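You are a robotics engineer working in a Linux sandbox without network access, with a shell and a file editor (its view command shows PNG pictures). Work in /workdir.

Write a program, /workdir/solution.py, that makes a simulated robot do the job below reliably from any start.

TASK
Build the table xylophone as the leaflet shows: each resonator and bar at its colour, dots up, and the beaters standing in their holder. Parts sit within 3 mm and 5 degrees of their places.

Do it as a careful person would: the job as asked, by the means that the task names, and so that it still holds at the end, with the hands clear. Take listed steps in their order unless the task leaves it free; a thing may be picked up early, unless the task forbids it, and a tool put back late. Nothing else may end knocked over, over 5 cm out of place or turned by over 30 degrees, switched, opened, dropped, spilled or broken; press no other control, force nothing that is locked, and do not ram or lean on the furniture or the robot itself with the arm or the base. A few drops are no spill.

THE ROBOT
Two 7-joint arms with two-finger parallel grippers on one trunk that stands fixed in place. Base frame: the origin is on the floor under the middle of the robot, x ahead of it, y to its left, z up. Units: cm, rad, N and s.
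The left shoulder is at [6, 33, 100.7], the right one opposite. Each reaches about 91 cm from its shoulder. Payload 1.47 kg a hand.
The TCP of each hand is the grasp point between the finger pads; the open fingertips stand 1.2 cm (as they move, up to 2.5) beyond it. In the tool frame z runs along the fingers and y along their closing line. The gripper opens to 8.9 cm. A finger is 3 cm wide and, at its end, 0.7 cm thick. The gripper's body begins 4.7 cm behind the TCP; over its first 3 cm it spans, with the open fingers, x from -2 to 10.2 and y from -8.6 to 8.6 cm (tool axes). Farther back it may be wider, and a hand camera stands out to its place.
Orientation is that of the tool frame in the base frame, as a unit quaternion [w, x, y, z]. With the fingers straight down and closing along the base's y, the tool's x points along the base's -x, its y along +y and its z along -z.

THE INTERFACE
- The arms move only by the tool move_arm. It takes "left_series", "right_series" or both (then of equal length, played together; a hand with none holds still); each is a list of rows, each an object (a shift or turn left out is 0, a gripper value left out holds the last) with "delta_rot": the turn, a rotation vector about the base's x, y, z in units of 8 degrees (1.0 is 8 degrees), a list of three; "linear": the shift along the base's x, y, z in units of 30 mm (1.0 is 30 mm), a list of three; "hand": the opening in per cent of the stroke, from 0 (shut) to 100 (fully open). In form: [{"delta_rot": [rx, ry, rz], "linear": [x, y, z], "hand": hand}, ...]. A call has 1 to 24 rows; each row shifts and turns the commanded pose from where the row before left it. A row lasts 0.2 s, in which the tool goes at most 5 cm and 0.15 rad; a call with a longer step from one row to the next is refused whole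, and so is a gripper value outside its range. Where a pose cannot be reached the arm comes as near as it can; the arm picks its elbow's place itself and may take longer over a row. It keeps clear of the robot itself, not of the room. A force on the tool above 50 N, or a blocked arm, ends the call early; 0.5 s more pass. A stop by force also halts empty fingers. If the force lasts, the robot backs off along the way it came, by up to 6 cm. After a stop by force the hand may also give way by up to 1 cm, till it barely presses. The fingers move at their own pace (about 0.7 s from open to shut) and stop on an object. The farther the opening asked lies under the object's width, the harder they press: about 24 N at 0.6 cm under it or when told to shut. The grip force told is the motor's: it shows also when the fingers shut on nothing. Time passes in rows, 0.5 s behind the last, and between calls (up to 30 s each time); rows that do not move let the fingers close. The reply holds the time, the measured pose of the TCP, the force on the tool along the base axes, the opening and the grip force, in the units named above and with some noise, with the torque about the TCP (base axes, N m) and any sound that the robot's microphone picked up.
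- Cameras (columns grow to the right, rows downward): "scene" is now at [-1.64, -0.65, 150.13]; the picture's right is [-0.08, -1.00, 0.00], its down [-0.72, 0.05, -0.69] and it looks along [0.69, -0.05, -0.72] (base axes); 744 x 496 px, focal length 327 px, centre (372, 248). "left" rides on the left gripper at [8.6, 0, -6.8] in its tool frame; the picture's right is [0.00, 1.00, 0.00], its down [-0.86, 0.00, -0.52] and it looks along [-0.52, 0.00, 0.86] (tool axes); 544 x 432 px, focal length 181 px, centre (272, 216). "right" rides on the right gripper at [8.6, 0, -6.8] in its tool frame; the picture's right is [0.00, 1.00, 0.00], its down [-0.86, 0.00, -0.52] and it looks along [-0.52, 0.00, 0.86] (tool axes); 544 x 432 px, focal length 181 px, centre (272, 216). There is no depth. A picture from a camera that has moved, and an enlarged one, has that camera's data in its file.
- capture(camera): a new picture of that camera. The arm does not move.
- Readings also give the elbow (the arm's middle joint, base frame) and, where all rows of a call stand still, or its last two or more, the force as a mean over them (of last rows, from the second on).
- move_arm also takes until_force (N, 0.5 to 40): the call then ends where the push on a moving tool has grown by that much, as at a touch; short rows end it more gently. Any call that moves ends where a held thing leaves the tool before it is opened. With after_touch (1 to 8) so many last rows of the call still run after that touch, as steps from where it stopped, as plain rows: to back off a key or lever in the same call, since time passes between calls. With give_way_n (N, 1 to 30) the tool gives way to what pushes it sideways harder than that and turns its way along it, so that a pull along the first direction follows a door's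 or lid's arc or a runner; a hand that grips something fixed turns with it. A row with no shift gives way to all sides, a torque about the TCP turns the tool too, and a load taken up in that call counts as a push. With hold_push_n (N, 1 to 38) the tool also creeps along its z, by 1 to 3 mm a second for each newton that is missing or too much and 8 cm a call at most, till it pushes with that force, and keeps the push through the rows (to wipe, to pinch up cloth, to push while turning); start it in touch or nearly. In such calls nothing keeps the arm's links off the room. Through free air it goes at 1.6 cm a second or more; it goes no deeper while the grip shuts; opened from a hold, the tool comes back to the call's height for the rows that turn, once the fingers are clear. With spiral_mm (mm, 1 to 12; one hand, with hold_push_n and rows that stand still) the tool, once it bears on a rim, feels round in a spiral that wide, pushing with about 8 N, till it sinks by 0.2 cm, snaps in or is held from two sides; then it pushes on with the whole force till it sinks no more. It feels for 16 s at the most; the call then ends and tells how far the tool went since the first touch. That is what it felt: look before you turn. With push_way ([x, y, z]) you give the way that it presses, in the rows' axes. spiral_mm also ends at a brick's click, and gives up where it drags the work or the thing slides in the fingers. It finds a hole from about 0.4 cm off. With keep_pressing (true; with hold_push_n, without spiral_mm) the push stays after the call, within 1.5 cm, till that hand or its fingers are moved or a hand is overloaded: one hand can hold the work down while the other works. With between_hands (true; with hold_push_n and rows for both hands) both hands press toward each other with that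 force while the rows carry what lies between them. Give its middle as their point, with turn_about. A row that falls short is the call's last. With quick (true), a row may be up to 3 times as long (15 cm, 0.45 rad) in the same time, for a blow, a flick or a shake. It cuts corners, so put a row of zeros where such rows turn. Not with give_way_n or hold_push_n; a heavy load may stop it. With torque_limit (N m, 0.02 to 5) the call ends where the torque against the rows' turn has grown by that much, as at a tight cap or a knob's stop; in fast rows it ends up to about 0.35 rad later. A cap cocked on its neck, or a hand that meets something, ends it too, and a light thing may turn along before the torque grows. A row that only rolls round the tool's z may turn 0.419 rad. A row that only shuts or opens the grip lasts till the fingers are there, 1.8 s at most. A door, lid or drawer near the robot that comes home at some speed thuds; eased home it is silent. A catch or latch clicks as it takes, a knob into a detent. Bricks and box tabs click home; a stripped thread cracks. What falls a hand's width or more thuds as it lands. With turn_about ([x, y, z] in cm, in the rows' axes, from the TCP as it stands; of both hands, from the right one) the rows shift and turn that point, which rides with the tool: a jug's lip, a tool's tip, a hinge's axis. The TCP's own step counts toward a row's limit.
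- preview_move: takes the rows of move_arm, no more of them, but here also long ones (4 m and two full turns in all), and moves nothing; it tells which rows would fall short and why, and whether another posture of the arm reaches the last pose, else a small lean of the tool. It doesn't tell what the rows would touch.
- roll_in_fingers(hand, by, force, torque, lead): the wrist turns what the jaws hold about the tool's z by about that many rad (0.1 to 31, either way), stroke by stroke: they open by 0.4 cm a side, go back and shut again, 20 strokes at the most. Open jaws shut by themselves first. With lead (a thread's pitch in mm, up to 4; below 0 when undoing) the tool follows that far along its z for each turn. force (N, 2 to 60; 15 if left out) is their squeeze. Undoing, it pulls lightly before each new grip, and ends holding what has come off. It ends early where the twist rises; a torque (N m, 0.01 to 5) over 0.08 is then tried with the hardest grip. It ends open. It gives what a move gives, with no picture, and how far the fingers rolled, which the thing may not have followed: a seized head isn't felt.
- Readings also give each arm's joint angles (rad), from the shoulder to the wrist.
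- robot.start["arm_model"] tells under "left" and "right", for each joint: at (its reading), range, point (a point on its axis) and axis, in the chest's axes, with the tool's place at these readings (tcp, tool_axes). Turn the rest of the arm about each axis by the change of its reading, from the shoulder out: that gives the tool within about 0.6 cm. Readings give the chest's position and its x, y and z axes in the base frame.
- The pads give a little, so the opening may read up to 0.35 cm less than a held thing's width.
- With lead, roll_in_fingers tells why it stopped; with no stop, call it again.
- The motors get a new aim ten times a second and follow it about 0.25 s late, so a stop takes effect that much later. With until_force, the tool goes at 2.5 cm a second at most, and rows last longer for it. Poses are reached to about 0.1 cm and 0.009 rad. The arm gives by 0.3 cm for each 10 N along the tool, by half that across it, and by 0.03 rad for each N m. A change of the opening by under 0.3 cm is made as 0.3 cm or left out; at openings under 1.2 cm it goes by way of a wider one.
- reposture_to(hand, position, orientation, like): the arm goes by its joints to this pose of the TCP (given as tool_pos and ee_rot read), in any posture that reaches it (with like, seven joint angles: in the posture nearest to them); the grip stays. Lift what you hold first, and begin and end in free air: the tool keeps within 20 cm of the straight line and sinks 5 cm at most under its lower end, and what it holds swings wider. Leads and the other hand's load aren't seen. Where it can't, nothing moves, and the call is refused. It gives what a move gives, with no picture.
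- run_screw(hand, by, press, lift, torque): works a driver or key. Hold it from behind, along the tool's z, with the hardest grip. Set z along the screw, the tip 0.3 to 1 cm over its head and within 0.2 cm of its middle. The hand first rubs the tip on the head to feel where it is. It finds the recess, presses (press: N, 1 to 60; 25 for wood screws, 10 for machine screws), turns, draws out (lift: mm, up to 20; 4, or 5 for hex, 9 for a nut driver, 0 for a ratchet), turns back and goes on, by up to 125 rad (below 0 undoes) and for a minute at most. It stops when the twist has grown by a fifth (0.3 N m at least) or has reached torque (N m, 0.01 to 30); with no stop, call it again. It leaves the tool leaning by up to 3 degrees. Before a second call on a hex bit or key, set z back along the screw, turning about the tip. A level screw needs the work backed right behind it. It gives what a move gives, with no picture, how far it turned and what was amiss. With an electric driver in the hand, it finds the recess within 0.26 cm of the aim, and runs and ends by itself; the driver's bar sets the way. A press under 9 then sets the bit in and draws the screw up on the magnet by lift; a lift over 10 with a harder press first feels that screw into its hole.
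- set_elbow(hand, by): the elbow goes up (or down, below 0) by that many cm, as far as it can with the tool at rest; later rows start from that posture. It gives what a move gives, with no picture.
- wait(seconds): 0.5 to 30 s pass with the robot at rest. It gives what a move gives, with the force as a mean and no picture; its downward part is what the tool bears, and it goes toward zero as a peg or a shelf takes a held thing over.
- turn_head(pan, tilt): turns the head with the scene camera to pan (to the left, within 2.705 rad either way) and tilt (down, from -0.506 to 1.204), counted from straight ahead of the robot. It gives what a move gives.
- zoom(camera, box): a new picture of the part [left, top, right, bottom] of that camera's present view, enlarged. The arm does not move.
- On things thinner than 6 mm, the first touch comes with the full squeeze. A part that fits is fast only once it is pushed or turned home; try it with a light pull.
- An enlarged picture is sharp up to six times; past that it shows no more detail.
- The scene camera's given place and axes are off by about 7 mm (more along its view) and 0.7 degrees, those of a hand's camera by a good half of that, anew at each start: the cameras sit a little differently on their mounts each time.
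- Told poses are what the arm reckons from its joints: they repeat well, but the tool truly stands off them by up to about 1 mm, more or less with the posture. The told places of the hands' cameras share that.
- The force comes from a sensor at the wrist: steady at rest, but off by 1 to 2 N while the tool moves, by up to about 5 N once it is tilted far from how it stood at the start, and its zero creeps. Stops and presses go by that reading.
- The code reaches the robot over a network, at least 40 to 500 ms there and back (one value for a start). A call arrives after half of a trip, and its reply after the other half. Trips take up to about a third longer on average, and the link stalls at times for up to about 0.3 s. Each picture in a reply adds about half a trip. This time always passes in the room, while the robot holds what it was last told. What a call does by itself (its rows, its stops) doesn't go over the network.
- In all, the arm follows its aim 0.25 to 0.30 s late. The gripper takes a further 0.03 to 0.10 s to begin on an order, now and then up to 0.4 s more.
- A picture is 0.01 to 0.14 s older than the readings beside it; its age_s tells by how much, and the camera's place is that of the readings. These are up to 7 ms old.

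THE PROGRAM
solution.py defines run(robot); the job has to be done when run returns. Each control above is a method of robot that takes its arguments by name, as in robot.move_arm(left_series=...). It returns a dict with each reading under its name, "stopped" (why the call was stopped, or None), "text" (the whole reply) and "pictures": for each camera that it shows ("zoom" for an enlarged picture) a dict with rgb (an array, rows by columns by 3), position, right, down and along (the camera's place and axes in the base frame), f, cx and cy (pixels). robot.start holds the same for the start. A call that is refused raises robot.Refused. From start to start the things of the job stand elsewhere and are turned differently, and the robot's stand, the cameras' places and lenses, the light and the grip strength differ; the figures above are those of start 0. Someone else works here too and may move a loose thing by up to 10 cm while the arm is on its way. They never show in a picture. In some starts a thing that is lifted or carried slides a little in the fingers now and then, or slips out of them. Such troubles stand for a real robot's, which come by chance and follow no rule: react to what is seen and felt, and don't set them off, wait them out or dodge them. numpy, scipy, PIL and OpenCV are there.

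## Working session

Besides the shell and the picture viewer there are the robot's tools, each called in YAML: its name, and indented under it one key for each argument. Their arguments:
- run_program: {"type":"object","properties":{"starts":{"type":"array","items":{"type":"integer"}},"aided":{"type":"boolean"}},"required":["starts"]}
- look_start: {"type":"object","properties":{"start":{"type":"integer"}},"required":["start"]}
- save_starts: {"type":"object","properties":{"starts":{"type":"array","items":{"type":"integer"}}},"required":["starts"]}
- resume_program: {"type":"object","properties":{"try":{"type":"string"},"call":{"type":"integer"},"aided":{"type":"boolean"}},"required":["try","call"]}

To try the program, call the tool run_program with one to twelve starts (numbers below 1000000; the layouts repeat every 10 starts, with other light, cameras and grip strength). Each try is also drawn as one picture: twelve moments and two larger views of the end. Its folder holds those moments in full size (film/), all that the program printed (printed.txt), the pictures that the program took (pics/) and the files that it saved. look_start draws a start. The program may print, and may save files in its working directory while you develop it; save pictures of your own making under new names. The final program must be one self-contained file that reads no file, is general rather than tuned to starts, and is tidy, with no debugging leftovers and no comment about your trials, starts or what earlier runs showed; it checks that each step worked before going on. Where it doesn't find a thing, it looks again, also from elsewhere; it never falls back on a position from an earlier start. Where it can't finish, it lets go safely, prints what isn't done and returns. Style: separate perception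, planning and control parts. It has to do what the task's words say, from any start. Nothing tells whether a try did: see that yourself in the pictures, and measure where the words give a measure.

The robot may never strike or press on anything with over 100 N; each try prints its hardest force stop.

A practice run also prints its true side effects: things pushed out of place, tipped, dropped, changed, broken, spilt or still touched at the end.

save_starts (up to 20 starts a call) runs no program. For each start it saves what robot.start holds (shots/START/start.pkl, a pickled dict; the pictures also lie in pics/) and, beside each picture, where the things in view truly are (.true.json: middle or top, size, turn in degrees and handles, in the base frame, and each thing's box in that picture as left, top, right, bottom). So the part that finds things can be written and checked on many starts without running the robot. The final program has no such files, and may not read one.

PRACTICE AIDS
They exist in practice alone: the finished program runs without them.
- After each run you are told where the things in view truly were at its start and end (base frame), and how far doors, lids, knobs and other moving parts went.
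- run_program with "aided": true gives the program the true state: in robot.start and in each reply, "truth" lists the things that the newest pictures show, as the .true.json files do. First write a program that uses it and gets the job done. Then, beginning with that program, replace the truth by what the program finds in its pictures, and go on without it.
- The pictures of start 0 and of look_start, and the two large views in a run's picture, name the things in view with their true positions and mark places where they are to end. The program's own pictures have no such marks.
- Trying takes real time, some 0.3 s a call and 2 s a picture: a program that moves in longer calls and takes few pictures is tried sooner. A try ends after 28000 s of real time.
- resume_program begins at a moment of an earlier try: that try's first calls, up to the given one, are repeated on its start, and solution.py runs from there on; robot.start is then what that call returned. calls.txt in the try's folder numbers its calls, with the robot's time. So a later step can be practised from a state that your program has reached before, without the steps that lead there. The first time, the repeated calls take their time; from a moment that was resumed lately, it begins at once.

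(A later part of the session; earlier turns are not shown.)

```bash
cd /workdir/dev; python3 sm.py 043; grep -h -B1 "SHORT" ../runs/043*/out.txt | cut -c1-1500
```

```text
--- 043_start121
197:rail1< x1 | 249:bt1<S | 269:bt2>S | 459:bt1> slid[-0.02 0.22 0. 0.05 0.47 0. ] | 483:bt2> slid[ 0.02 0.3 -0.08 -0.13 -1.19 -0. ] 514 The xylophone is built.
--- 043_start122
238:bt1>S | 258:bt2<S | 420:pinkB> x1 | 451:bt1> slid[-0.03 0.26 0. -0.02 0.53 0. ] | 476:bt2> x1 slid[-0. 0.25 -0.03 -0.21 -0.19 -0. ] slid[ 0.07 -0.03 -0.15 -0. -2.48 0. ] slid[-0.07 -0.01 0.12 0.3 2.17 -0. ] 515 The xylophone is built.
--- 043_start124
224:rail2> x3 | 271:bt1<S | 292:bt2>S | 517:bt2> 548 The xylophone is built.
--- 043_start130
223:rail2> slid[-0.08 0.11 -0.13 0.09 -1.86 -0.77] | 247:bt1<S | 268:bt2>S | 350:orangeB>S x1 | 479:bt1> slid[-0.02 -0.24 0.03 0.3 0.44 -0. ] | 504:bt2> slid[-0.01 -0.24 0. -0.14 0.11 0. ] 535 The xylophone is built.
--- 043_start133
240:bt1>S | 259:bt2<S | 470:bt2> slid[ 0.06 0.08 -0.14 -0.03 -2.13 -0. ] slid[-0.08 -0.03 0.08 -0.35 2.28 0. ] 501 The xylophone is built.
--- 043_start137
246:bt1>S | 266:bt2<S | 326:yellowB< slid[ 0.04 -0.06 -0.22 0. 0.47 0.01] | 385:blueB< SLIP@396 z79.07 | 480:bt1> x2 slid[ 0.05 -0.05 -0.15 -0.2 -2.08 -0. ] slid[ 0.05 -0.05 -0.14 0.23 -2.07 0. ] | 513:bt2< x7 601 The xylophone is built.
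--- 043_start139
248:bt1<S | 269:bt2>S | 496:bt2> x1 538 The xylophone is built.
--- 043_start143
48:orangeR< x4 | 225:rail1> REF | 274:bt1<S | 294:bt2>S | 397:tealB> SLIP@408 z92.14 | 485:tealB>S x1 slid[ 0.6 0.23 0.39 0.05 0.18 -0.23] | 503:tealB< slid[-0.13 0.04 0.21 -0.01 0.12 -0.31] 579 Stopped: no way was found for the blue bar.
--- 043_start145
243:bt1<S | 264:bt2>S | 458:bt1> x1 slid[ 0.02 -0.21 0.07 -0.06 -0.4 -0. ] | 490:bt2> 521 The xylophone is built.
--- 043_start155
248:bt1<S | 268:bt2>S | 431:pinkB> x1 461 the pink bar isn't in its seat. 507 Stopped: no way was found for the pink bar.
```

```bash
cd /workdir/dev; ls runs | tail -15; ls /workdir; wc -l src/*; grep -n "seated_pose\|seated_gap\|likely_seat" src/*.py
```

```text
dev
pics
runs
shots
solution.py
start0
   155 src/p1_geometry.py
   469 src/p2_things.py
   486 src/p3_perception.py
   510 src/p4_planning.py
   160 src/p5_control.py
   450 src/p6_job.py
  2230 total
src/p2_things.py:120:    seated_gap     how far from its seat it may be seen and still count as seated
src/p2_things.py:124:    seated_doubt, seated_gap, held_reach, hold = (0.3, 0.3, 0.05, 0.2, 0.2, 2.0), 0.28, 0.4, 0.8
src/p2_things.py:340:    seated_doubt, seated_gap, hold = (0.3, 0.3, 0.3, 0.5, 0.5, 1.0), 1.2, 2.5
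src/p2_things.py:464:    def likely_seat(self, part):
src/p3_perception.py:477:def seated_pose(world, part, view):
src/p3_perception.py:483:    seen = fit.support > part.least_support and fit.count > 15 and distance < part.seated_gap and angle < 3.5
src/p6_job.py:117:        if (pose := seated_pose(world, part, view)) is not None:
src/p6_job.py:188:        for part in [part for part in parts if seated_pose(world, part, view) is None]:
src/p6_job.py:277:            seated = self.tool_for(part, world.likely_seat(part))ls: cannot access 'runs': No such file or directory
```

```bash
cd /workdir/dev; cat src/p2_things.py
```

```text
# ======================================================================================
# Models of the things
# ======================================================================================

COLOURS = ("red", "orange", "yellow", "green", "teal", "blue", "purple", "pink")

# Hue and its tolerance, then the ranges of saturation and of brightness (the table's is 1).
PAINTS = {
    "red": (3, 9, 0.62, 1.0, 0.2, 9.0),
    "orange": (25, 6, 0.7, 1.0, 0.3, 9.0),
    "yellow": (50, 6.5, 0.52, 1.0, 0.3, 9.0),
    "green": (122, 22, 0.35, 1.0, 0.2, 9.0),
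    "teal": (180, 16, 0.4, 1.0, 0.2, 9.0),
    "blue": (219, 14, 0.42, 1.0, 0.2, 9.0),
    "purple": (267, 18, 0.35, 1.0, 0.14, 9.0),
    "pink": (343, 20, 0.2, 0.54, 0.28, 9.0),
    "wood": (38, 7, 0.28, 0.62, 0.55, 9.0),
    "stick": (41, 10, 0.28, 0.66, 0.5, 9.0),
    "rosewood": (22, 8, 0.3, 0.65, 0.2, 1.1),
    "felt": (0, 9, 0.45, 0.8, 0.25, 1.3),
    "grey": (0, 180, 0.0, 0.18, 0.35, 9.0),
    "dark": (0, 180, 0.0, 1.0, 0.0, 0.35),
}
PAINT_NAMES = list(PAINTS)

# A point of an outline; inward leads from it to the middle of the painted patch.
EDGE = np.dtype([("point", float, 3), ("along", float, 3), ("inward", float, 3), ("paint", int)])
# Points that show a paint (or, unless present, anything else) where their normals face the eye.
# doubt is high for shiny metal, which may mirror any colour, and for dark wood in the shade.
Patch = namedtuple("Patch", "points normals paint present doubt", defaults=[0.03])


def edges(points, along, inward, paint):
    result = np.empty(len(points), EDGE)
    result["point"], result["along"], result["inward"] = points, along, inward
    result["paint"] = PAINT_NAMES.index(paint)
    return result


def moved_edges(pose, outline):
    result = outline.copy()
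    result["point"] = moved(pose, outline["point"])
    for field in ("along", "inward"):
        result[field] = outline[field] @ pose[:3, :3].T
    return result


def spokes(count):
    angles = (np.arange(count) + 0.5) * 2 * np.pi / count
    return np.c_[np.cos(angles), np.sin(angles), np.zeros(count)]


def lattice(xs, ys, zs):
    return np.array(list(product(*map(np.atleast_1d, (xs, ys, zs)))), float)


def line_edges(start, end, inward, paint, spacing=0.5):
    count = max(int(norm(end - start) / spacing), 3)
    shares = np.linspace(0, 1, count + 2)[1:-1, None]
    return edges(start + shares * (end - start), unit(end - start), inward, paint)


def ring_edges(eye, centre, radius, paint, count=16, outside=False):
    """A circle on a face that looks up, with the paint inside or outside it; none at a grazing view."""
    out = spokes(count if unit(eye - centre)[2] > 0.3 else 0)
    return edges(centre + radius * out, np.cross(Z, out), (radius if outside else -radius) * out, paint)


def silhouette(eye, solid, paint, spacing=0.5):
    """The outline of a solid as the eye sees it."""
    eye, half, found = moved(inv(solid.pose), eye), solid.half, []
    if solid.round:
        radius, out = half[0], spokes(int(12 * half[0] / spacing))
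        for side in (-1, 1):
            rim = out[(out @ eye > radius) != (side * eye[2] > half[2])]
            points = radius * rim + side * half[2] * Z
            found.append(edges(points, np.cross(Z, rim), -points, paint))
            if norm(eye[:2]) > 1.05 * radius:
                angle = np.arctan2(eye[1], eye[0]) + side * np.arccos(radius / norm(eye[:2]))
                flank = radius * np.array([np.cos(angle), np.sin(angle), 0])
                found.append(line_edges(flank - half * Z, flank + half * Z, -flank, paint, spacing))
    else:
        for axis, first, second in product(range(3), (-1, 1), (-1, 1)):
            signs = np.roll([0, first, second], axis)
            if (signs * eye > half).sum() == 1:
                reach = half * (signs == 0)
                found.append(line_edges(signs * half - reach, signs * half + reach, -signs * half, paint, spacing))
    return moved_edges(solid.pose, np.concatenate(found or [np.empty(0, EDGE)]))


def ball_edges(eye, radius, paint):
    towards, sine = unit(eye), radius / norm(eye)
    across = unit(np.cross(towards, np.eye(3)[np.abs(towards).argmin()]))
    out = spokes(32) @ np.array([across, np.cross(towards, across), towards])
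    points = radius * (sine * towards + np.sqrt(1 - sine ** 2) * out)
    return edges(points, np.cross(towards, out), -points, paint)


def yawed(rest, yaws):
    return [turn(Z, yaw) @ rest for yaw in yaws]


class Thing:
    """A rigid thing whose pose is kept relative to its holder: None, the frame or an arm.

    Each kind gives its solids, its outline, the patches that tell it from other things, key
    points with their paints (the last for when it isn't upright), and its rests: how it can
    lie on a table at height zero, the usual way first. A part also gives:
    lays           the rests, turned in various ways, in which it may be put down on its way
    halfway        those in which it is put down first when it is overturned
    twists         the turns about its z that leave it as it was
    mating_points  where it first meets its seat
    entry          how far above its seat it begins to engage
    hold           how far it must have engaged to be let go
    drop           from how high above its seat it may be let go
    plays          the ways in which it can lean in its seat
    held_doubt     how far off it may be in the fingers, and seated_doubt in its seat
    held_reach     how far off its outline may be in the fingers
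    seated_gap     how far from its seat it may be seen and still count as seated
    least_cover    which share of its outline must show against the table, and least_support in its seat
    """

    seated_doubt, seated_gap, held_reach, hold = (0.3, 0.3, 0.05, 0.2, 0.2, 2.0), 0.28, 0.4, 0.8
    least_cover, least_support, plays = 0.2, 0.42, [np.eye(4)]

    def __init__(self, name, kind=None):
        self.name, self.kind, self.holder, self.local = name, kind or name, None, None

    @property
    def pose(self):
        return self.local if self.holder is None else self.holder.pose @ self.local

    @property
    def middle(self):
        return self.solids[0].pose[:3, 3]

    def put(self, pose, holder=None):
        """Notes where it is; a pose of None means that it is lost."""
        self.holder = holder
        self.local = pose if holder is None else inv(holder.pose) @ pose

    def forget(self):
        self.holder = self.local = None

    def leaning(self, table_height):
        """Whether it lies in none of its rests, but on or against something."""
        return not any(abs(self.pose[2, 3] - table_height - rest[2, 3]) < 0.35
                       and abs(np.arccos(np.clip(self.pose[2, 2], -1, 1)) - np.arccos(rest[2, 2])) < 0.05
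                       for rest in self.rests)

    def upset(self):
        """Whether it doesn't lie the usual way."""
        return abs(self.pose[2, 2] - self.rests[0][2, 2]) > 0.1

    def overturned(self):
        """Whether the hand can't turn far enough to right it in one go."""
        return self.pose[2, 2] < -0.5

    def catches(self):
        """The ways in which it can hang above its seat, with one mating point engaged and another not."""
        return [shift(0, 0, lift) @ shift(*low) @ turn(np.cross(high - low, Z) / norm(high - low) ** 2,
                                                       np.degrees(self.entry - lift)) @ shift(*-low)
                for low, high in permutations(self.mating_points(), 2) for lift in (0, self.entry / 3)]

    def named_pose(self, pose):
        """Of the poses that can't be told apart in a picture, the one to take it for."""
        return pose

    def like(self, pose, model):
        """Of all the poses that look the same as pose, the one nearest to the model."""
        relative = inv(pose) @ model
        angle = np.degrees(np.arctan2(relative[1, 0] - relative[0, 1], relative[0, 0] + relative[1, 1]))
        period = 360 / len(self.twists)
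        return pose @ turn(Z, angle if period < 90 else period * round(angle / period))


class Frame(Thing):
    """Origin: top of the deck, amid the row of holes; x points away, y towards the red end."""

    HEIGHT, SPACING, DOT_X = 9.44, 4.2, 2.5
    POSTS = ((5.66, 17.39), (3.84, -17.39))
    HOLDER_HOLE, HOLDER_DEPTH = np.array([3.6, -21.1, -3.0]), 5.0

    def __init__(self):
        super().__init__("frame")
        self.deck = box((-7.38, 7.38), (-19.0, 19.0), (-0.62, 0))
        self.solids = [self.deck, box((-7.3, 7.3), (-18.6, 18.6), (-8.3, -0.62)),
                       box((-7.8, 7.8), (-23.0, 19.4), (-self.HEIGHT, -8.3)),
                       box((-6.0, 6.0), (-22.6, -19.6), (-8.3, self.HOLDER_HOLE[2]))]
        self.solids += [cylinder(0.3, (0, 1.28), side * x, y) for x, y in self.POSTS for side in (-1, 1)]
        self.patches = [Patch(lattice((-self.DOT_X, self.DOT_X), self.slot(k), 0), Z, colour, True)
                        for k, colour in enumerate(COLOURS)]
        self.patches.append(Patch(lattice((-6.8, 6.8), np.linspace(-18, 18, 7), 0), Z, "wood", True))
        self.keys = [(np.array([self.DOT_X, self.slot(4), 0]), COLOURS[4])]
        self.rests, self.twists = [shift(z=self.HEIGHT)], (0,)
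        self.leaflet_space = posed(shift(12.5) @ turn(Y, 12), [box((0, 25), (-30, 30), (0, 32))])

    @classmethod
    def slot(cls, index):
        return (3.5 - index) * cls.SPACING

    def outline(self, eye):
        found = [silhouette(eye, self.deck, "wood", 1.0)]
        for side in (-1, 1):
            found.append(ring_edges(eye, self.HOLDER_HOLE * (side, 1, 1), 0.5, "dark", 40))
            found += [ring_edges(eye, np.array([side * self.DOT_X, self.slot(k), 0]), 0.5, colour)
                      for k, colour in enumerate(COLOURS)]
        return np.concatenate(found)


class Resonator(Thing):
    """Origin: middle of the collar's top; z points up."""

    LENGTHS = (8.2, 7.3, 6.5, 6.1, 5.4, 4.8, 4.3, 4.0)
    RADIUS, TUBE, MOUTH, COLLAR = 1.74, 1.4, 1.26, 1.4
    held_doubt = (0.3, 0.1, 0.06, 0.3, 0.5, 0.3)

    def __init__(self, index):
        super().__init__(f"{COLOURS[index]} resonator")
        self.index, self.colour, self.length = index, COLOURS[index], self.LENGTHS[index]
        self.solids = [cylinder(self.RADIUS, (-self.COLLAR, -0.06)), cylinder(self.TUBE, (-self.length, -self.COLLAR))]
        out = spokes(16)
        self.patches = [Patch(1.5 * out, Z, self.colour, True), Patch(0.8 * out, Z, self.colour, False),
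                        Patch(self.RADIUS * out - 0.3 * Z, out, self.colour, True),
                        Patch(self.RADIUS * out - 1.1 * Z, out, self.colour, True),
                        Patch(2.4 * out + 0.8 * Z, None, self.colour, False),
                        Patch(self.TUBE * out - (self.length - 0.5) * Z, out, "grey", True, 0.3),
                        Patch(0.8 * out - self.length * Z, -Z, "grey", True)]
        self.keys = [(np.array([1.6, 0, -0.3]), self.colour)]
        slope = np.degrees(np.arctan2(self.RADIUS - self.TUBE, self.length - self.COLLAR))
        self.rests = [shift(z=self.length), shift(z=self.RADIUS + 0.08) @ turn(Y, slope - 90), turn(X, 180)]
        self.lays = self.rests[:1] + yawed(self.rests[1], range(-80, 81, 40))
        self.halfway = yawed(self.rests[1], range(0, 360, 30))
        self.twists, self.entry = range(0, 360, 10), self.length - self.COLLAR
        self.drop = min(self.entry - 0.8, 2.6)

    def mating_points(self):
        return np.array([-self.length * Z])

    def outline(self, eye):
        """The collar's underside isn't painted, so the collar is outlined as if seen from no lower."""
        level = np.maximum(eye, (-np.inf, -np.inf, 0.01 - self.COLLAR))
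        return np.concatenate([silhouette(level, self.solids[0], self.colour, 0.3),
                               silhouette(eye, self.solids[1], "grey"),
                               ring_edges(eye, np.zeros(3), self.MOUTH, self.colour, 32, outside=True)])


class Rail(Thing):
    """Origin: middle of the underside; y runs along it."""

    HALF_LENGTH, HALF_WIDTH, WOOD, FELT, TOP = 18.4, 0.8, 1.7, 1.85, 4.08
    HOLE_Y, PIN_SPACING, PIN = 17.415, 4.206, 0.2
    held_doubt = (0.3, 0.1, 0.2, 0.2, 1.0, 1.0)

    def __init__(self, number):
        super().__init__(f"pin rail {number + 1}", "pin rail")
        self.solids = [box((-self.HALF_WIDTH, self.HALF_WIDTH), (-self.HALF_LENGTH, self.HALF_LENGTH), (0, self.WOOD)),
                       box((-0.74, 0.74), (-16.6, 16.6), (self.WOOD, self.FELT))]
        self.solids += [cylinder(self.PIN, (self.FELT, self.TOP), y=(k - 3.5) * self.PIN_SPACING) for k in range(8)]
        ys = np.arange(-3, 4) * self.PIN_SPACING
        self.patches = [Patch(lattice(0, np.r_[ys, -16, 16], self.FELT), Z, "felt", True),
                        Patch(lattice((-0.55, 0.55), (-17.9, -17.1, 17.1, 17.9), self.WOOD), Z, "wood", True),
                        Patch(lattice(0, (-19.2, 19.2), self.WOOD), Z, "felt", False)]
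        self.patches += [Patch(lattice(side * self.HALF_WIDTH, ys * 1.4, 0.8), side * X, "wood", True)
                         for side in (-1, 1)]
        self.patches.append(Patch(lattice(0, ys * 1.3, 0), -Z, "wood", True))
        self.keys = [(self.FELT * Z, "felt"), (self.WOOD / 2 * Z, "wood")]
        self.rests = [np.eye(4), shift(z=self.HALF_WIDTH) @ turn(Y, -90)]
        self.lays = yawed(self.rests[0], (-15, 0, 15))
        self.halfway = [shift(z=0.3) @ turn(Y, tilt) @ lay for tilt in (-22, 22) for lay in self.lays]
        self.twists, self.entry, self.drop = (0, 180), 1.3, 0.15

    def overturned(self):
        return self.pose[2, 2] < 0.5

    def mating_points(self):
        return lattice(0, (-self.HOLE_Y, self.HOLE_Y), 0)

    def outline(self, eye):
        wood = silhouette(eye, self.solids[0], "wood")
        beside_felt = (wood["point"][:, 2] > self.WOOD - 0.01) & (np.abs(wood["point"][:, 1]) < 16.7)
        found = [wood[~beside_felt], silhouette(eye, self.solids[1], "felt")]
        found += [silhouette(eye, pin, "grey", 0.4) for pin in self.solids[2:]]
        found += [ring_edges(eye, np.array([0, y, self.WOOD]), 0.37, "wood", outside=True)
                  for y in (-self.HOLE_Y, self.HOLE_Y)]
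        return np.concatenate(found)


class Bar(Thing):
    """Origin: middle of the dot; x runs along it, away from the player."""

    HALF_WIDTH, THICKNESS, DOT = 1.6, 1.4, 1.17
    held_doubt, hold, least_cover, least_support = (0.3, 0.1, 0.2, 0.3, 1.5, 0.3), 1.35, 0.58, 0.58

    def __init__(self, index):
        super().__init__(f"{COLOURS[index]} bar")
        self.index, self.colour = index, COLOURS[index]
        half = self.half_length = 10.0 - 0.4 * index
        self.hole_x = 0.552 * half
        self.solids = [box((-half, half), (-self.HALF_WIDTH, self.HALF_WIDTH), (-self.THICKNESS, 0))]
        ends = box((half - 2, half + 1), (-self.HALF_WIDTH - 1, self.HALF_WIDTH + 1), (-self.THICKNESS - 1, -0.2))
        self.keep_out = [ends] + posed(turn(Z, 180), [ends])
        xs = np.array([-half + 0.5, -0.72 * half, -2.2, 2.2, 0.72 * half, half - 0.5])
        self.patches = [Patch(0.92 * spokes(12), Z, self.colour, True),
                        Patch(lattice(xs, (-1.1, 1.1), 0), Z, "rosewood", True),
                        Patch(lattice(xs, (-1.1, 1.1), -self.THICKNESS), -Z, "rosewood", True)]
        self.patches += [Patch(0.5 * spokes(6) + (x, 0, -self.THICKNESS), -Z, "rosewood", True) for x in (-1.2, 0, 1.2)]
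        self.patches += [Patch(lattice(xs, side * self.HALF_WIDTH, -0.7), side * Y, "rosewood", True, 0.4)
                         for side in (-1, 1)]
        self.keys = [(0.92 * Y, self.colour), (np.array([2.5, 0, -self.THICKNESS / 2]), "rosewood")]
        self.rests = [shift(z=self.THICKNESS), turn(X, 180),
                      shift(z=self.HALF_WIDTH) @ turn(X, 90), shift(z=half) @ turn(Y, 90)]
        self.lays, self.halfway = yawed(self.rests[0], range(-45, 46, 15)), yawed(self.rests[3], range(0, 360, 30))
        self.twists, self.entry, self.drop = (0,), Rail.TOP - Rail.FELT, 0.45

    def overturned(self):
        return self.pose[2, 2] < 0.5 and abs(self.pose[2, 0]) < 0.7

    def named_pose(self, pose):
        """Its x is taken to point away, so that the letter reads right; on end, to point down."""
        return pose @ turn(Z, 180) if pose[0, 0] - 2 * round(pose[2, 0]) < 0 else pose

    def mating_points(self):
        return lattice((-self.hole_x, self.hole_x), 0, -self.THICKNESS)

    def outline(self, eye):
        found = [silhouette(eye, self.solids[0], "rosewood", 0.3),
                 ring_edges(eye, np.zeros(3), self.DOT, self.colour, 40)]
        for face, side in product((np.eye(4), shift(z=-self.THICKNESS) @ turn(X, 180)), (-1, 1)):
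            found.append(moved_edges(face, ring_edges(moved(face, eye), side * self.hole_x * X, 0.33, "dark")))
        return np.concatenate(found)


class Beater(Thing):
    """Origin: middle of the ball; the stick runs down -z."""

    BALL, STICK, LENGTH = 1.1, 0.4, 19.05
    held_doubt, held_reach = (0.1, 0.1, 0.12, 0.4, 1.0, 0.1), 0.8
    seated_doubt, seated_gap, hold = (0.3, 0.3, 0.3, 0.5, 0.5, 1.0), 1.2, 2.5

    def __init__(self, number):
        super().__init__(f"beater {number + 1}", "beater")
        self.solids = [cylinder(self.STICK, (-self.LENGTH, -self.BALL)), cylinder(0.9, (-0.9, 0.9))]
        self.patches = [Patch(0.5 * np.r_[np.eye(3), -np.eye(3)], None, "blue", True),
                        Patch(lattice(0, 0, np.linspace(-18.3, -2.5, 16)), None, "wood", True),
                        Patch(lattice(0, (-1.1, 1.1), np.linspace(-18.3, -2.5, 8)), None, "wood", False)]
        self.keys = [(np.zeros(3), "blue")]
        slope = np.degrees(np.arcsin((self.BALL - self.STICK) / self.LENGTH))
        self.rests = [shift(z=self.BALL) @ turn(Y, slope - 90)]
        self.lays = self.halfway = yawed(self.rests[0], range(-80, 81, 20))
        self.twists, self.entry, self.drop = np.arange(0, 360, 7.5), Frame.HOLDER_DEPTH, 1.5
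        pivot = shift(z=self.entry / 2 - self.LENGTH)
        self.plays = [np.eye(4)] + [pivot @ turn(axis, 2.2) @ inv(pivot) for axis in spokes(6)]

    def mating_points(self):
        return np.array([-self.LENGTH * Z])

    def outline(self, eye):
        return np.concatenate([silhouette(eye, self.solids[0], "stick", 0.3), ball_edges(eye, self.BALL, "blue")])


def finger_tip(width):
    """How far the fingertips stand beyond the TCP at an opening."""
    return np.sqrt(5.5 ** 2 - (width / 2 - 0.9) ** 2) - 3.0


def link(start, end, depth, thickness):
    """A bar of the finger linkage between two points (y, z) of the tool frame."""
    start, end = np.r_[0, start], np.r_[0, end]
    pose = shift(*(start + end) / 2) @ turn(X, np.degrees(np.arctan2(*(end - start)[:0:-1])))
    return Solid(pose, np.array([depth, norm(end - start) + thickness, thickness]) / 2, False)


@lru_cache(maxsize=None)
def gripper(width):
    """The solids of the fingers and of the rest of the hand at an opening, in the tool frame."""
    tip, half = finger_tip(width), width / 2
    elbow = np.array([half + 4.2 - 0.9 * (width / 8.9) ** 4, tip - 7.5])
    finger = [box((-1.5, 1.5), (half, half + 0.7), (tip - 5.0, tip)),
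              box((-1.0, 1.0), (half + 0.7, half + 1.2), (tip - 4.0, tip - 0.9))]
    linkage = [link((half + 0.9, tip - 4.6), elbow + (-0.1, 0.3), 2.8, 1.7), link(elbow, (4.5, -10.5), 2.0, 1.2),
               link((half + 0.9, tip - 4.8), (1.6, -7.5), 2.8, 1.2)]
    body = [box((-3.0, 3.0), (-5.1, 5.1), (-8.0, -4.7)), box((-3.75, 3.75), (-5.1, 5.1), (-15.0, -8.0)),
            box((-5.6, -3.2), (-2.0, 2.0), (-12.0, -8.4)), cylinder(4.5, (-26.0, -15.0)),
            box((3.7, 10.8), (-1.4, 1.4), (-12.0, -7.0))]
    mirror = turn(Z, 180)
    return finger + posed(mirror, finger), linkage + posed(mirror, linkage) + body


def finger_outline(width):
    """The edges of the finger pads that the hand's own camera sees, in the tool frame."""
    tip, inner, outer = finger_tip(width) - 0.11, width / 2 + 0.03, width / 2 + 0.79
    lines = [((-1.48, inner, tip - 3.0), (-1.48, inner, tip - 0.2), (1, 1, 0)),
             ((-1.3, inner, tip), (1.3, inner, tip), (0, 1, -1)),
             ((1.48, inner + 0.1, tip), (1.48, outer - 0.15, tip), (-1, 0, -1)),
             ((1.48, outer, tip - 0.1), (1.48, outer, tip - 0.8), (-1, -1, 0))]
    return np.concatenate([line_edges(*np.array(line) * (1, side, 1), "dark", 0.15)
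                           for line in lines for side in (-1, 1)])


class World:
    """All that is known about the table: its height and where each thing is."""

    def __init__(self):
        self.table_height, self.frame = None, Frame()
        self.resonators, self.bars = [Resonator(k) for k in range(8)], [Bar(k) for k in range(8)]
        self.rails, self.beaters = [Rail(0), Rail(1)], [Beater(0), Beater(1)]
        self.parts = self.resonators + self.rails + self.bars + self.beaters
        self.seated = {}

    def loose(self):
        return [part for part in self.parts if part.local is not None and part.holder is None]

    def stand_frame(self, pose):
        self.frame.put(levelled(pose))
        self.table_height = pose[2, 3] - Frame.HEIGHT

    def note_seated(self, part, pose):
        self.seated[part] = self.side_for(part)
        part.put(pose, self.frame)

    def lost(self):
        return [part for part in self.parts if part.local is None]

    def solids(self, but=(), grow=0.0):
        things = [thing for thing in [self.frame] + self.parts if thing.local is not None and thing not in but]
        return [solid for thing in things for solid in posed(thing.pose, thing.solids, grow)]

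    def obstacles(self, but=(), ahead=False):
        """What the hands keep clear of; or, looking ahead, what they will once all bars are on.

        Seated bars count as centred on their pins, since they give way that far.
        """
        table = box((45, 115), (-150, 150), (self.table_height - 4, self.table_height))
        bars = [bar for bar in self.bars if ahead or bar in self.seated]
        solids = self.solids([*but, *bars]) + posed(self.frame.pose, self.frame.leaflet_space) + [table]
        return Solids(solids + [solid for bar in bars for solid in posed(self.seat(bar), bar.solids + bar.keep_out)])

    def side_for(self, part):
        """The seat that a rail or beater takes: 1 for the far one, which comes first, else -1."""
        if part in self.seated:
            return self.seated[part]
        return -1 if any(type(other) is type(part) and side > 0 for other, side in self.seated.items()) else 1

    def seat(self, part):
        """The pose in which a part belongs on the frame."""
        frame, side = self.frame, self.side_for(part)
        if isinstance(part, Resonator):
            local = shift(0, frame.slot(part.index), part.COLLAR)
        elif isinstance(part, Rail):
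            (x_red, y_red), (x_pink, y_pink) = frame.POSTS
            splay = np.degrees(np.arctan2(x_red - x_pink, y_red - y_pink))
            local = shift(side * (x_red + x_pink) / 2) @ turn(Z, -side * splay)
        elif isinstance(part, Bar):
            pin = np.array([0, (3.5 - part.index) * Rail.PIN_SPACING, Rail.FELT])
            pins = [moved(rail.local, pin * (1, np.sign(rail.local[1, 1]), 1)) for rail in self.rails]
            near, far = sorted(pins, key=lambda point: point[0])
            local = shift(*(near + far)[:2] / 2, Rail.FELT + part.THICKNESS) @ turn(Z, heading(far - near))
        else:
            local = shift(*frame.HOLDER_HOLE * (side, 1, 1) + (part.LENGTH - frame.HOLDER_DEPTH) * Z)
        return frame.pose @ local

    def likely_seat(self, part):
        """Where to aim a part: a bar's pins tend to stand off their places as those of its seated neighbours do."""
        bars = [bar for bar in self.bars if bar in self.seated and part in self.bars]
        neighbours = sorted(bars, key=lambda bar: abs(bar.index - part.index))[:2]
        return self.seat(part) @ shift(y=sum(0.35 * (inv(self.seat(bar)) @ bar.pose)[1, 3] for bar in neighbours))
```

```bash
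cd /workdir/dev; cat src/p6_job.py
```

```text
# ======================================================================================
# The job
# ======================================================================================

TABLE_POINTS = [(68, y, USUAL_TABLE_HEIGHT + 2) for y in (0, 38, -38)]
HEAD_POSES = ((0.0, 0.8), (0.35, 0.65), (-0.35, 0.9))
MOST_MISSES, MOST_SETBACKS = 12, 11


class Stuck(Exception):
    """The job can't be finished."""


class Builder:
    def __init__(self, robot):
        self.link, self.world = Link(robot), World()
        self.arms = {hand: Arm(self.link, hand) for hand in HANDS}
        self.cameras = Cameras(self.link, self.arms, self.world)
        chest = np.array(robot.start["chest position"])
        self.chains = {hand: Chain(robot.start["arm_model"][hand], chest) for hand in HANDS}
        self.area = self.gripped = None

    # ---- Getting about

    def withdraw(self, arm):
        pose, height = arm.pose, self.world.table_height
        if not arm.parked and height and gap_between(pose, ready_above(pose, height))[0] > 3:
            if not arm.follow(way_out(self.world, pose, arm.width)):
                arm.follow([ready_above(arm.pose, height)], CAREFUL)

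    def park(self, *hands):
        for arm in map(self.arms.get, hands):
            if not arm.parked:
                self.withdraw(arm)
                arm.park()

    def set_out(self, hand, pose, joints):
        """Clears the other hand away and takes this one to a ready pose, in the given posture."""
        self.park(*[other for other in HANDS if other != hand])
        self.withdraw(self.arms[hand])
        self.arms[hand].reposture(pose, joints)
        return self.arms[hand]

    def visit(self, hand, poses):
        """Views of the open hand's camera from each of the poses."""
        waypoints = [ready_above(poses[0], self.world.table_height)] + poses
        joints = self.chains[hand].posture_for(waypoints, self.world.obstacles())
        if joints is None:
            raise Setback(f"the {hand} arm can't get to its viewpoints")
        arm = self.set_out(hand, waypoints[0], joints)
        for pose in poses:
            arm.go([pose], opening=STROKE)
            yield self.cameras.look(hand)

    # ---- Finding things

    def sight_frame(self, view, doubt=STANDING):
        pose = follow_frame(self.world, view, doubt)
        if pose is None:
            raise Setback("the frame isn't where it was")
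        self.world.frame.put(pose)

    def find_frame(self):
        """Looks for the bare frame, which also gives the table's height."""
        world = self.world
        for pan, tilt in HEAD_POSES:
            views = self.cameras.scene(TABLE_POINTS[:1], pan, tilt)
            pose = search(world, world.frame, views, USUAL_TABLE_HEIGHT + np.arange(-9, 10, 1.5), UNCALIBRATED)
            if pose is not None:
                return world.stand_frame(pose)
        raise Setback("the frame isn't to be seen")

    def calibrate_hand(self, hand):
        """Finds how the hand's camera sits on its mount, and where the frame is as it sees it."""
        world, frame, arm, sightings = self.world, self.world.frame, self.arms[hand], []
        for view in self.visit(hand, viewpoints(frame.pose, arm.side)):
            self.sight_frame(view, UNCALIBRATED)
            sightings.append((frame_marks(world, view, frame.pose), None))
            sightings.append((finger_marks(view, arm.pose, arm.width), arm.pose))
        self.cameras.mounts[hand], pose = calibrate(sightings, levelled(frame.pose), (2, 2, 2, 0.03, 0.03, 2))
        world.stand_frame(pose)

    def calibrate_scene(self):
        world, known = self.world, self.world.frame.pose
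        view, = self.cameras.scene([known[:3, 3]])
        self.sight_frame(view, UNCALIBRATED)
        marks = frame_marks(world, view, world.frame.pose)
        self.cameras.mounts["scene"], _ = calibrate([(marks, None)], known, [1e-3] * 6)
        world.stand_frame(known)

    def get_bearings(self):
        """Finds the frame and calibrates all cameras on it."""
        self.park(*HANDS)
        self.find_frame()
        for hand in HANDS:
            self.calibrate_hand(hand)
        self.park(*HANDS)
        self.calibrate_scene()

    def look_for_lost(self, views):
        """Parts that lie the usual way claim their places first, since upset ones are harder to tell apart."""
        world, upset = self.world, []
        for part in world.lost():
            part.put(search(world, part, views, [world.table_height]))
            if part in world.loose() and part.upset():
                upset.append(part)
                part.forget()
        for part in upset:
            part.put(search(world, part, views, [world.table_height]))

    def check_seat(self, part, view):
        """Notes a part that the view shows in its seat or caught above it, else as lost; tells whether it is seated."""
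        world = self.world
        self.sight_frame(view)
        if (pose := seated_pose(world, part, view)) is not None:
            world.note_seated(part, pose)
        else:
            part.put(caught_pose(world, part, view))
        return part in world.seated

    def visit_seat(self, part):
        hand, pose = seat_viewpoint(self.world, part)
        view, = self.visit(hand, [pose])
        self.check_seat(part, view)
        return view

    def survey(self, due=()):
        """Checks where the loose parts are and looks for the lost ones; those that are due may be in their seats."""
        world = self.world
        self.park(*HANDS)
        views = self.cameras.scene(TABLE_POINTS)
        with suppress(Setback):
            self.sight_frame(views[0])
        for part in world.loose():
            part.put(confirm(world, part, views))
        strays = world.lost()
        self.look_for_lost(views)
        for pan, tilt in HEAD_POSES[1:]:
            if world.lost():
                self.look_for_lost(self.cameras.scene(TABLE_POINTS, pan, tilt))
        self.examine_finds(strays, thorough=bool(due), doubted=due)
        strays = world.lost()
        self.search_by_hand(due, views)
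        self.examine_finds(strays, thorough=True)

    def search_by_hand(self, due, scene_views):
        """Looks for due parts that are lost: in their seats, behind things, and leaning on things."""
        world = self.world
        views = [self.visit_seat(part) for part in due if part in world.lost()]
        for arm in self.arms.values():
            if any(part in due for part in world.lost()):
                for view in self.visit(arm.hand, search_poses(world.table_height, arm.side)):
                    self.look_for_lost([view])
                    views.append(view)
        for part in due:
            if part in world.lost():
                part.put(search_leaning(world, part, scene_views, views))

    def examine_finds(self, strays, thorough, doubted=()):
        """Examines the strays that have turned up; unless thorough, only those that don't lie the usual way.

        A doubted part that can't be examined counts as lost again.
        """
        for part in self.world.loose():
            if part in strays and (thorough or part.upset()):
                try:
                    self.examine(part)
                except Setback:
                    if part in doubted:
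                        part.forget()

    def examine(self, part):
        """Looks from two sides at a part that has strayed, since one view can't tell how it lies."""
        world, middle = self.world, moved(part.pose, part.middle)
        hand, poses = stray_viewpoints(world, middle)
        views = [self.cameras.close_up(hand, view, middle, 2.5) for view in self.visit(hand, poses)]
        pose = search_closely(world, part, views)
        part.put(search_leaning(world, part, views) if pose is None else pose)

    def inspect(self, parts):
        """Looks over seated parts, and from close by at any that isn't plainly so; tells whether all are."""
        world = self.world
        self.park(*HANDS)
        view, = self.cameras.scene([world.frame.pose[:3, 3]])
        self.sight_frame(view)
        for part in [part for part in parts if seated_pose(world, part, view) is None]:
            del world.seated[part]
            part.forget()
            self.visit_seat(part)
        return all(part in world.seated for part in parts)

    def watch(self, arm, part, neighbours):
        """Looks anew at a part that the hand is heading for; tells whether things are much as they were."""
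        world, view = self.world, self.cameras.look(arm.hand)
        others = [other for other in world.loose() if other is not part and in_plain_view(world, other, view)]
        for thing in [part] + others * neighbours:
            pose = follow_loose(world, thing, view)
            if pose is not None:
                distance, angle = gap_between(thing.like(pose, thing.pose), thing.pose)
                thing.put(pose if distance < 1.0 and angle < 10 else None)
            elif thing is part:
                part.forget()
            if thing in world.lost():
                return False
        return True

    # ---- Moving a part

    def home_in(self, arm, plan, tolerances):
        """Comes to just above the part, with a new look for each tolerance; gives the tool's pose at the part."""
        self.set_out(plan.hand, plan.approach[0], plan.joints)
        arm.go(plan.approach[1:], opening=plan.opening)
        for count, tolerance in enumerate(tolerances):
            if not self.watch(arm, plan.part, neighbours=not count):
                raise Setback("things aren't where they were")
            target = plan.part.like(plan.part.pose, plan.carry[0] @ inv(plan.grasp.pose)) @ plan.grasp.pose
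            arm.align(above(target, 2.5), np.zeros((1, 3)), tolerance)
        return target

    def drag(self, arm, plan):
        """Draws a part to its spot with the shut fingers pressed on its top."""
        part, offset = plan.part, (plan.carry[-1] - plan.carry[0])[:3, 3]
        self.home_in(arm, plan, [0.3])
        if arm.lower(3.3, 3.0) < 0.15:
            raise Setback(f"the fingers didn't meet the {part.name}")
        arm.wipe(offset, 6.0)
        part.put(shift(*offset) @ part.pose)
        arm.go([above(arm.aim, 7.5)], CAREFUL)
        if not self.watch(arm, part, neighbours=True):
            raise Setback(f"the {part.name} didn't slide as planned")

    def take(self, arm, plan):
        part, grasp = plan.part, plan.grasp
        target = self.home_in(arm, plan, [0.3, min((plan.opening - grasp.width) / 5, 0.15)])
        if isinstance(part, Beater):
            arm.lower(arm.pose[2, 3] - target[2, 3] - 0.4)
            arm.lower(0.9, 3.0, (0.1, 1.0))
            arm.go([above(arm.aim, 0.15)], CAREFUL)
        else:
            arm.lower(arm.pose[2, 3] - target[2, 3], pace=(0.4, 1.0))
        if arm.pose[2, 3] > target[2, 3] + 0.45:
            raise Setback(f"the fingers met something beside the {part.name}")
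        arm.grip(grasp.width - 1.0)
        if not -0.45 < arm.width - grasp.width < 0.3:
            arm.grip(plan.opening)
            raise Setback(f"the fingers didn't get the {part.name}")
        held = inv(arm.pose) @ target @ inv(grasp.pose)
        centred = np.r_[0, (inv(grasp.pose) - held)[1, 3], 0, 0, 0, 0]
        self.gripped = nudged(held, centred)
        part.put(arm.pose @ self.gripped, arm)

    def holds(self, arm, plan):
        return arm.width > plan.grasp.width - 0.5

    def sight_held(self, arm, plan, *views):
        pose = follow_held(self.world, plan.part, views, arm.pose @ self.gripped) if self.holds(arm, plan) else None
        if pose is None:
            raise Setback(f"the {plan.part.name} isn't in the fingers as it was")
        plan.part.put(pose, arm)
        distance, angle = gap_between(plan.part.local, self.gripped)
        if distance > 0.2 or angle > 2:
            self.gripped = plan.part.local

    def tool_for(self, part, goal):
        """The tool's pose that brings the held part to the goal."""
        return part.like(goal, part.pose) @ inv(part.local)

    def aim(self, arm, plan):
        """Looks at the held part and the frame from close by; gives the tool's pose that seats the part."""
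        world, part = self.world, plan.part
        for _ in range(4):
            view = self.cameras.look(arm.hand)
            self.sight_held(arm, plan, view)
            self.sight_frame(view)
            seated = self.tool_for(part, world.likely_seat(part))
            hover = raised(seated, part.entry + 0.45)
            station = lookout(world, part, hover, moved(inv(arm.pose), view.eye))
            if gap_between(arm.pose, station)[0] < (0.8 if station is hover else 1.6):
                break
            arm.go([station], CAREFUL)
        return self.aim_closely(arm, plan, view) if isinstance(part, Beater) else seated

    def aim_closely(self, arm, plan, view):
        """The same for a beater, from a close-up, with a lead: a stick that grazes the rim swings towards the hand."""
        world, beater = self.world, plan.part
        tip, = moved(beater.pose, beater.mating_points())
        close_up = self.cameras.close_up(arm.hand, view, tip)
        self.sight_held(arm, plan, view, close_up)
        world.frame.put(follow_hole(world, beater, close_up))
        lead = 0.08 * unit((tip - view.eye) * (1, 1, 0))
        return shift(*lead) @ self.tool_for(beater, world.seat(beater))

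    def insert(self, arm, plan):
        """Lowers the held part into its seat, as far as the hand has room to let go; gives the opening."""
        world, part, misses = self.world, plan.part, []
        while len(misses) < MOST_MISSES:
            seated = self.aim(arm, plan)
            hover, points = raised(seated, part.entry + 0.45), moved(part.local, part.mating_points())
            arm.align(shift(*next_offset(misses)) @ hover, points, 0.07)
            misses.append((moved(arm.pose, points) - moved(hover, points)).mean(axis=0))
            release = release_for(world.obstacles([part]), seated, plan.grasp, part.drop)
            height, opening, _ = release or (part.drop, plan.grasp.openings[-1], 0)
            left = arm.lower(arm.pose[2, 3] - seated[2, 3] - height)
            expected, view = part.pose, self.cameras.look(arm.hand)
            self.sight_held(arm, plan, view)
            seat = part.like(world.seat(part), part.pose)
            errors = moved(part.pose, part.mating_points()) - moved(seat, part.mating_points())
            if max(left + height, errors[:, 2].max()) < max(height + 0.3, part.entry - part.hold):
                return opening
            if isinstance(part, Beater):
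                rim = moved(seat, part.mating_points())[0, 2] + part.entry
                self.gripped = inv(arm.pose) @ by_touch(part, expected, view.eye, rim)
            rise = max(hover[2, 3] - arm.pose[2, 3] + 0.3, part.entry + 0.45 - errors[:, 2].min())
            arm.go([raised(arm.aim, rise)], CAREFUL)
        raise Setback(f"the {part.name} doesn't go in")

    def fit(self, arm, plan):
        world, part = self.world, plan.part
        arm.grip(self.insert(arm, plan))
        part.put(part.like(world.seat(part), part.pose))
        for rise in (5.0, 3.0):
            arm.go([raised(arm.aim, rise)], CAREFUL)
            if self.check_seat(part, self.cameras.look(arm.hand)):
                return
        raise Setback(f"the {part.name} isn't in its seat")

    def lay(self, arm, plan, spot):
        """Sets the held part down on a spot of the table that the hand is above, and lets go."""
        part = plan.part
        with suppress(Setback):
            self.sight_held(arm, plan, self.cameras.look(arm.hand))
        arm.follow([above(self.tool_for(part, spot), 0.8)], CAREFUL)
        arm.lower(1.4, 3.0, (0.12, 1.0))
        part.put(part.like(spot, part.pose))
        arm.grip(plan.opening)
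        arm.go([above(arm.aim, 4.0)], CAREFUL)
        self.watch(arm, part, neighbours=False)

    def put_back(self, arm, plan):
        """Takes a part that is still held back the way it came; failing that, sets it down on the spot."""
        *way, last = plan.carry[1:-1]
        rise = above(arm.aim, max(last[2, 3] - arm.pose[2, 3], 0))
        if self.holds(arm, plan) and arm.follow([rise, *way[::-1], above(plan.carry[0], 2.0)], CAREFUL):
            return self.lay(arm, plan, plan.carry[0] @ inv(plan.grasp.pose))
        if self.holds(arm, plan):
            arm.lower(arm.pose[2, 3] - self.world.table_height, 3.0)
            arm.grip(plan.opening)
        plan.part.forget()

    def carry_out(self, plan):
        arm, part = self.arms[plan.hand], plan.part
        if plan.dragged:
            return self.drag(arm, plan)
        try:
            self.take(arm, plan)
            arm.go([above(arm.aim, 2.0)], CAREFUL)
            arm.go(plan.carry[1:-1] + [above(plan.carry[-1], 1.2 + (part.entry if plan.spot is None else 0))])
            if plan.spot is None:
                self.fit(arm, plan)
            else:
                self.lay(arm, plan, plan.spot)
        finally:
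            if part.holder is arm:
                self.put_back(arm, plan)

    # ---- The steps of the leaflet

    def complete(self, step):
        """Seats all parts of a step, and looks over the table anew after each setback."""
        world, failed, unsure = self.world, [], False
        for _ in range(2 * len(step) + 2 * MOST_SETBACKS):
            plan = None
            try:
                if unsure or any(part in step for part in world.lost()):
                    self.survey(step)
                if all(part in world.seated for part in step):
                    return
                known = [part for part in world.loose() if part in step]
                plan = known and plan_next(world, self.chains, known, self.area, failed)
                if not plan and unsure:
                    break
                unsure = not plan
                if plan:
                    self.carry_out(plan)
                    failed = [other for other in failed if other.part is not plan.part]
            except Setback as setback:
                print(f"Trying again: {setback}.")
                failed, unsure = failed + [plan] * bool(plan), True
        left_over = [part.name for part in step if part not in world.seated]
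        raise Stuck("no way was found for the " + " and the ".join(left_over))

    def finish(self, *steps):
        """Completes the steps and looks them over, till all their parts are seen to be seated."""
        for _ in range(3):
            for step in steps:
                self.complete(step)
            try:
                if self.inspect([part for step in steps for part in step]):
                    return
            except Setback as setback:
                print(f"Trying again: {setback}.")

    def clear_overhang(self):
        """Moves the beaters that would be hard to get at once the bars are on."""
        world = self.world
        for beater in world.beaters:
            for _ in range(3):
                try:
                    if beater in world.loose() and (plan := plan_ahead(world, self.chains, beater, self.area)):
                        self.carry_out(plan)
                    break
                except Setback as setback:
                    print(f"Trying again: {setback}.")
                    self.survey()

    def get_ready(self):
        for _ in range(3):
            try:
                self.get_bearings()
                self.survey()
                things = [self.world.frame] + self.world.loose()
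                corners = [moved(thing.pose, skin(thing.solids[0], 9))[:, :2] for thing in things]
                self.area = cv2.convexHull(np.concatenate(corners).astype(np.float32))
                return
            except Setback as setback:
                print(f"Trying again: {setback}.")
        raise Stuck("the robot can't get its bearings")

    def build(self):
        world = self.world
        self.get_ready()
        for step in (world.resonators[:4], world.resonators[4:], world.rails):
            self.complete(step)
        self.clear_overhang()
        self.finish(world.bars[:4], world.bars[4:])
        self.finish(world.bars, world.beaters)


def run(robot):
    builder = Builder(robot)
    try:
        builder.build()
    except (Stuck, Setback) as reason:
        print(f"Stopped: {reason}.")
    with suppress(Setback):
        builder.park(*HANDS)
    missing = [part.name for part in builder.world.parts if part not in builder.world.seated]
    print("Not in place: " + ", ".join(missing) if missing else "The xylophone is built.")
```

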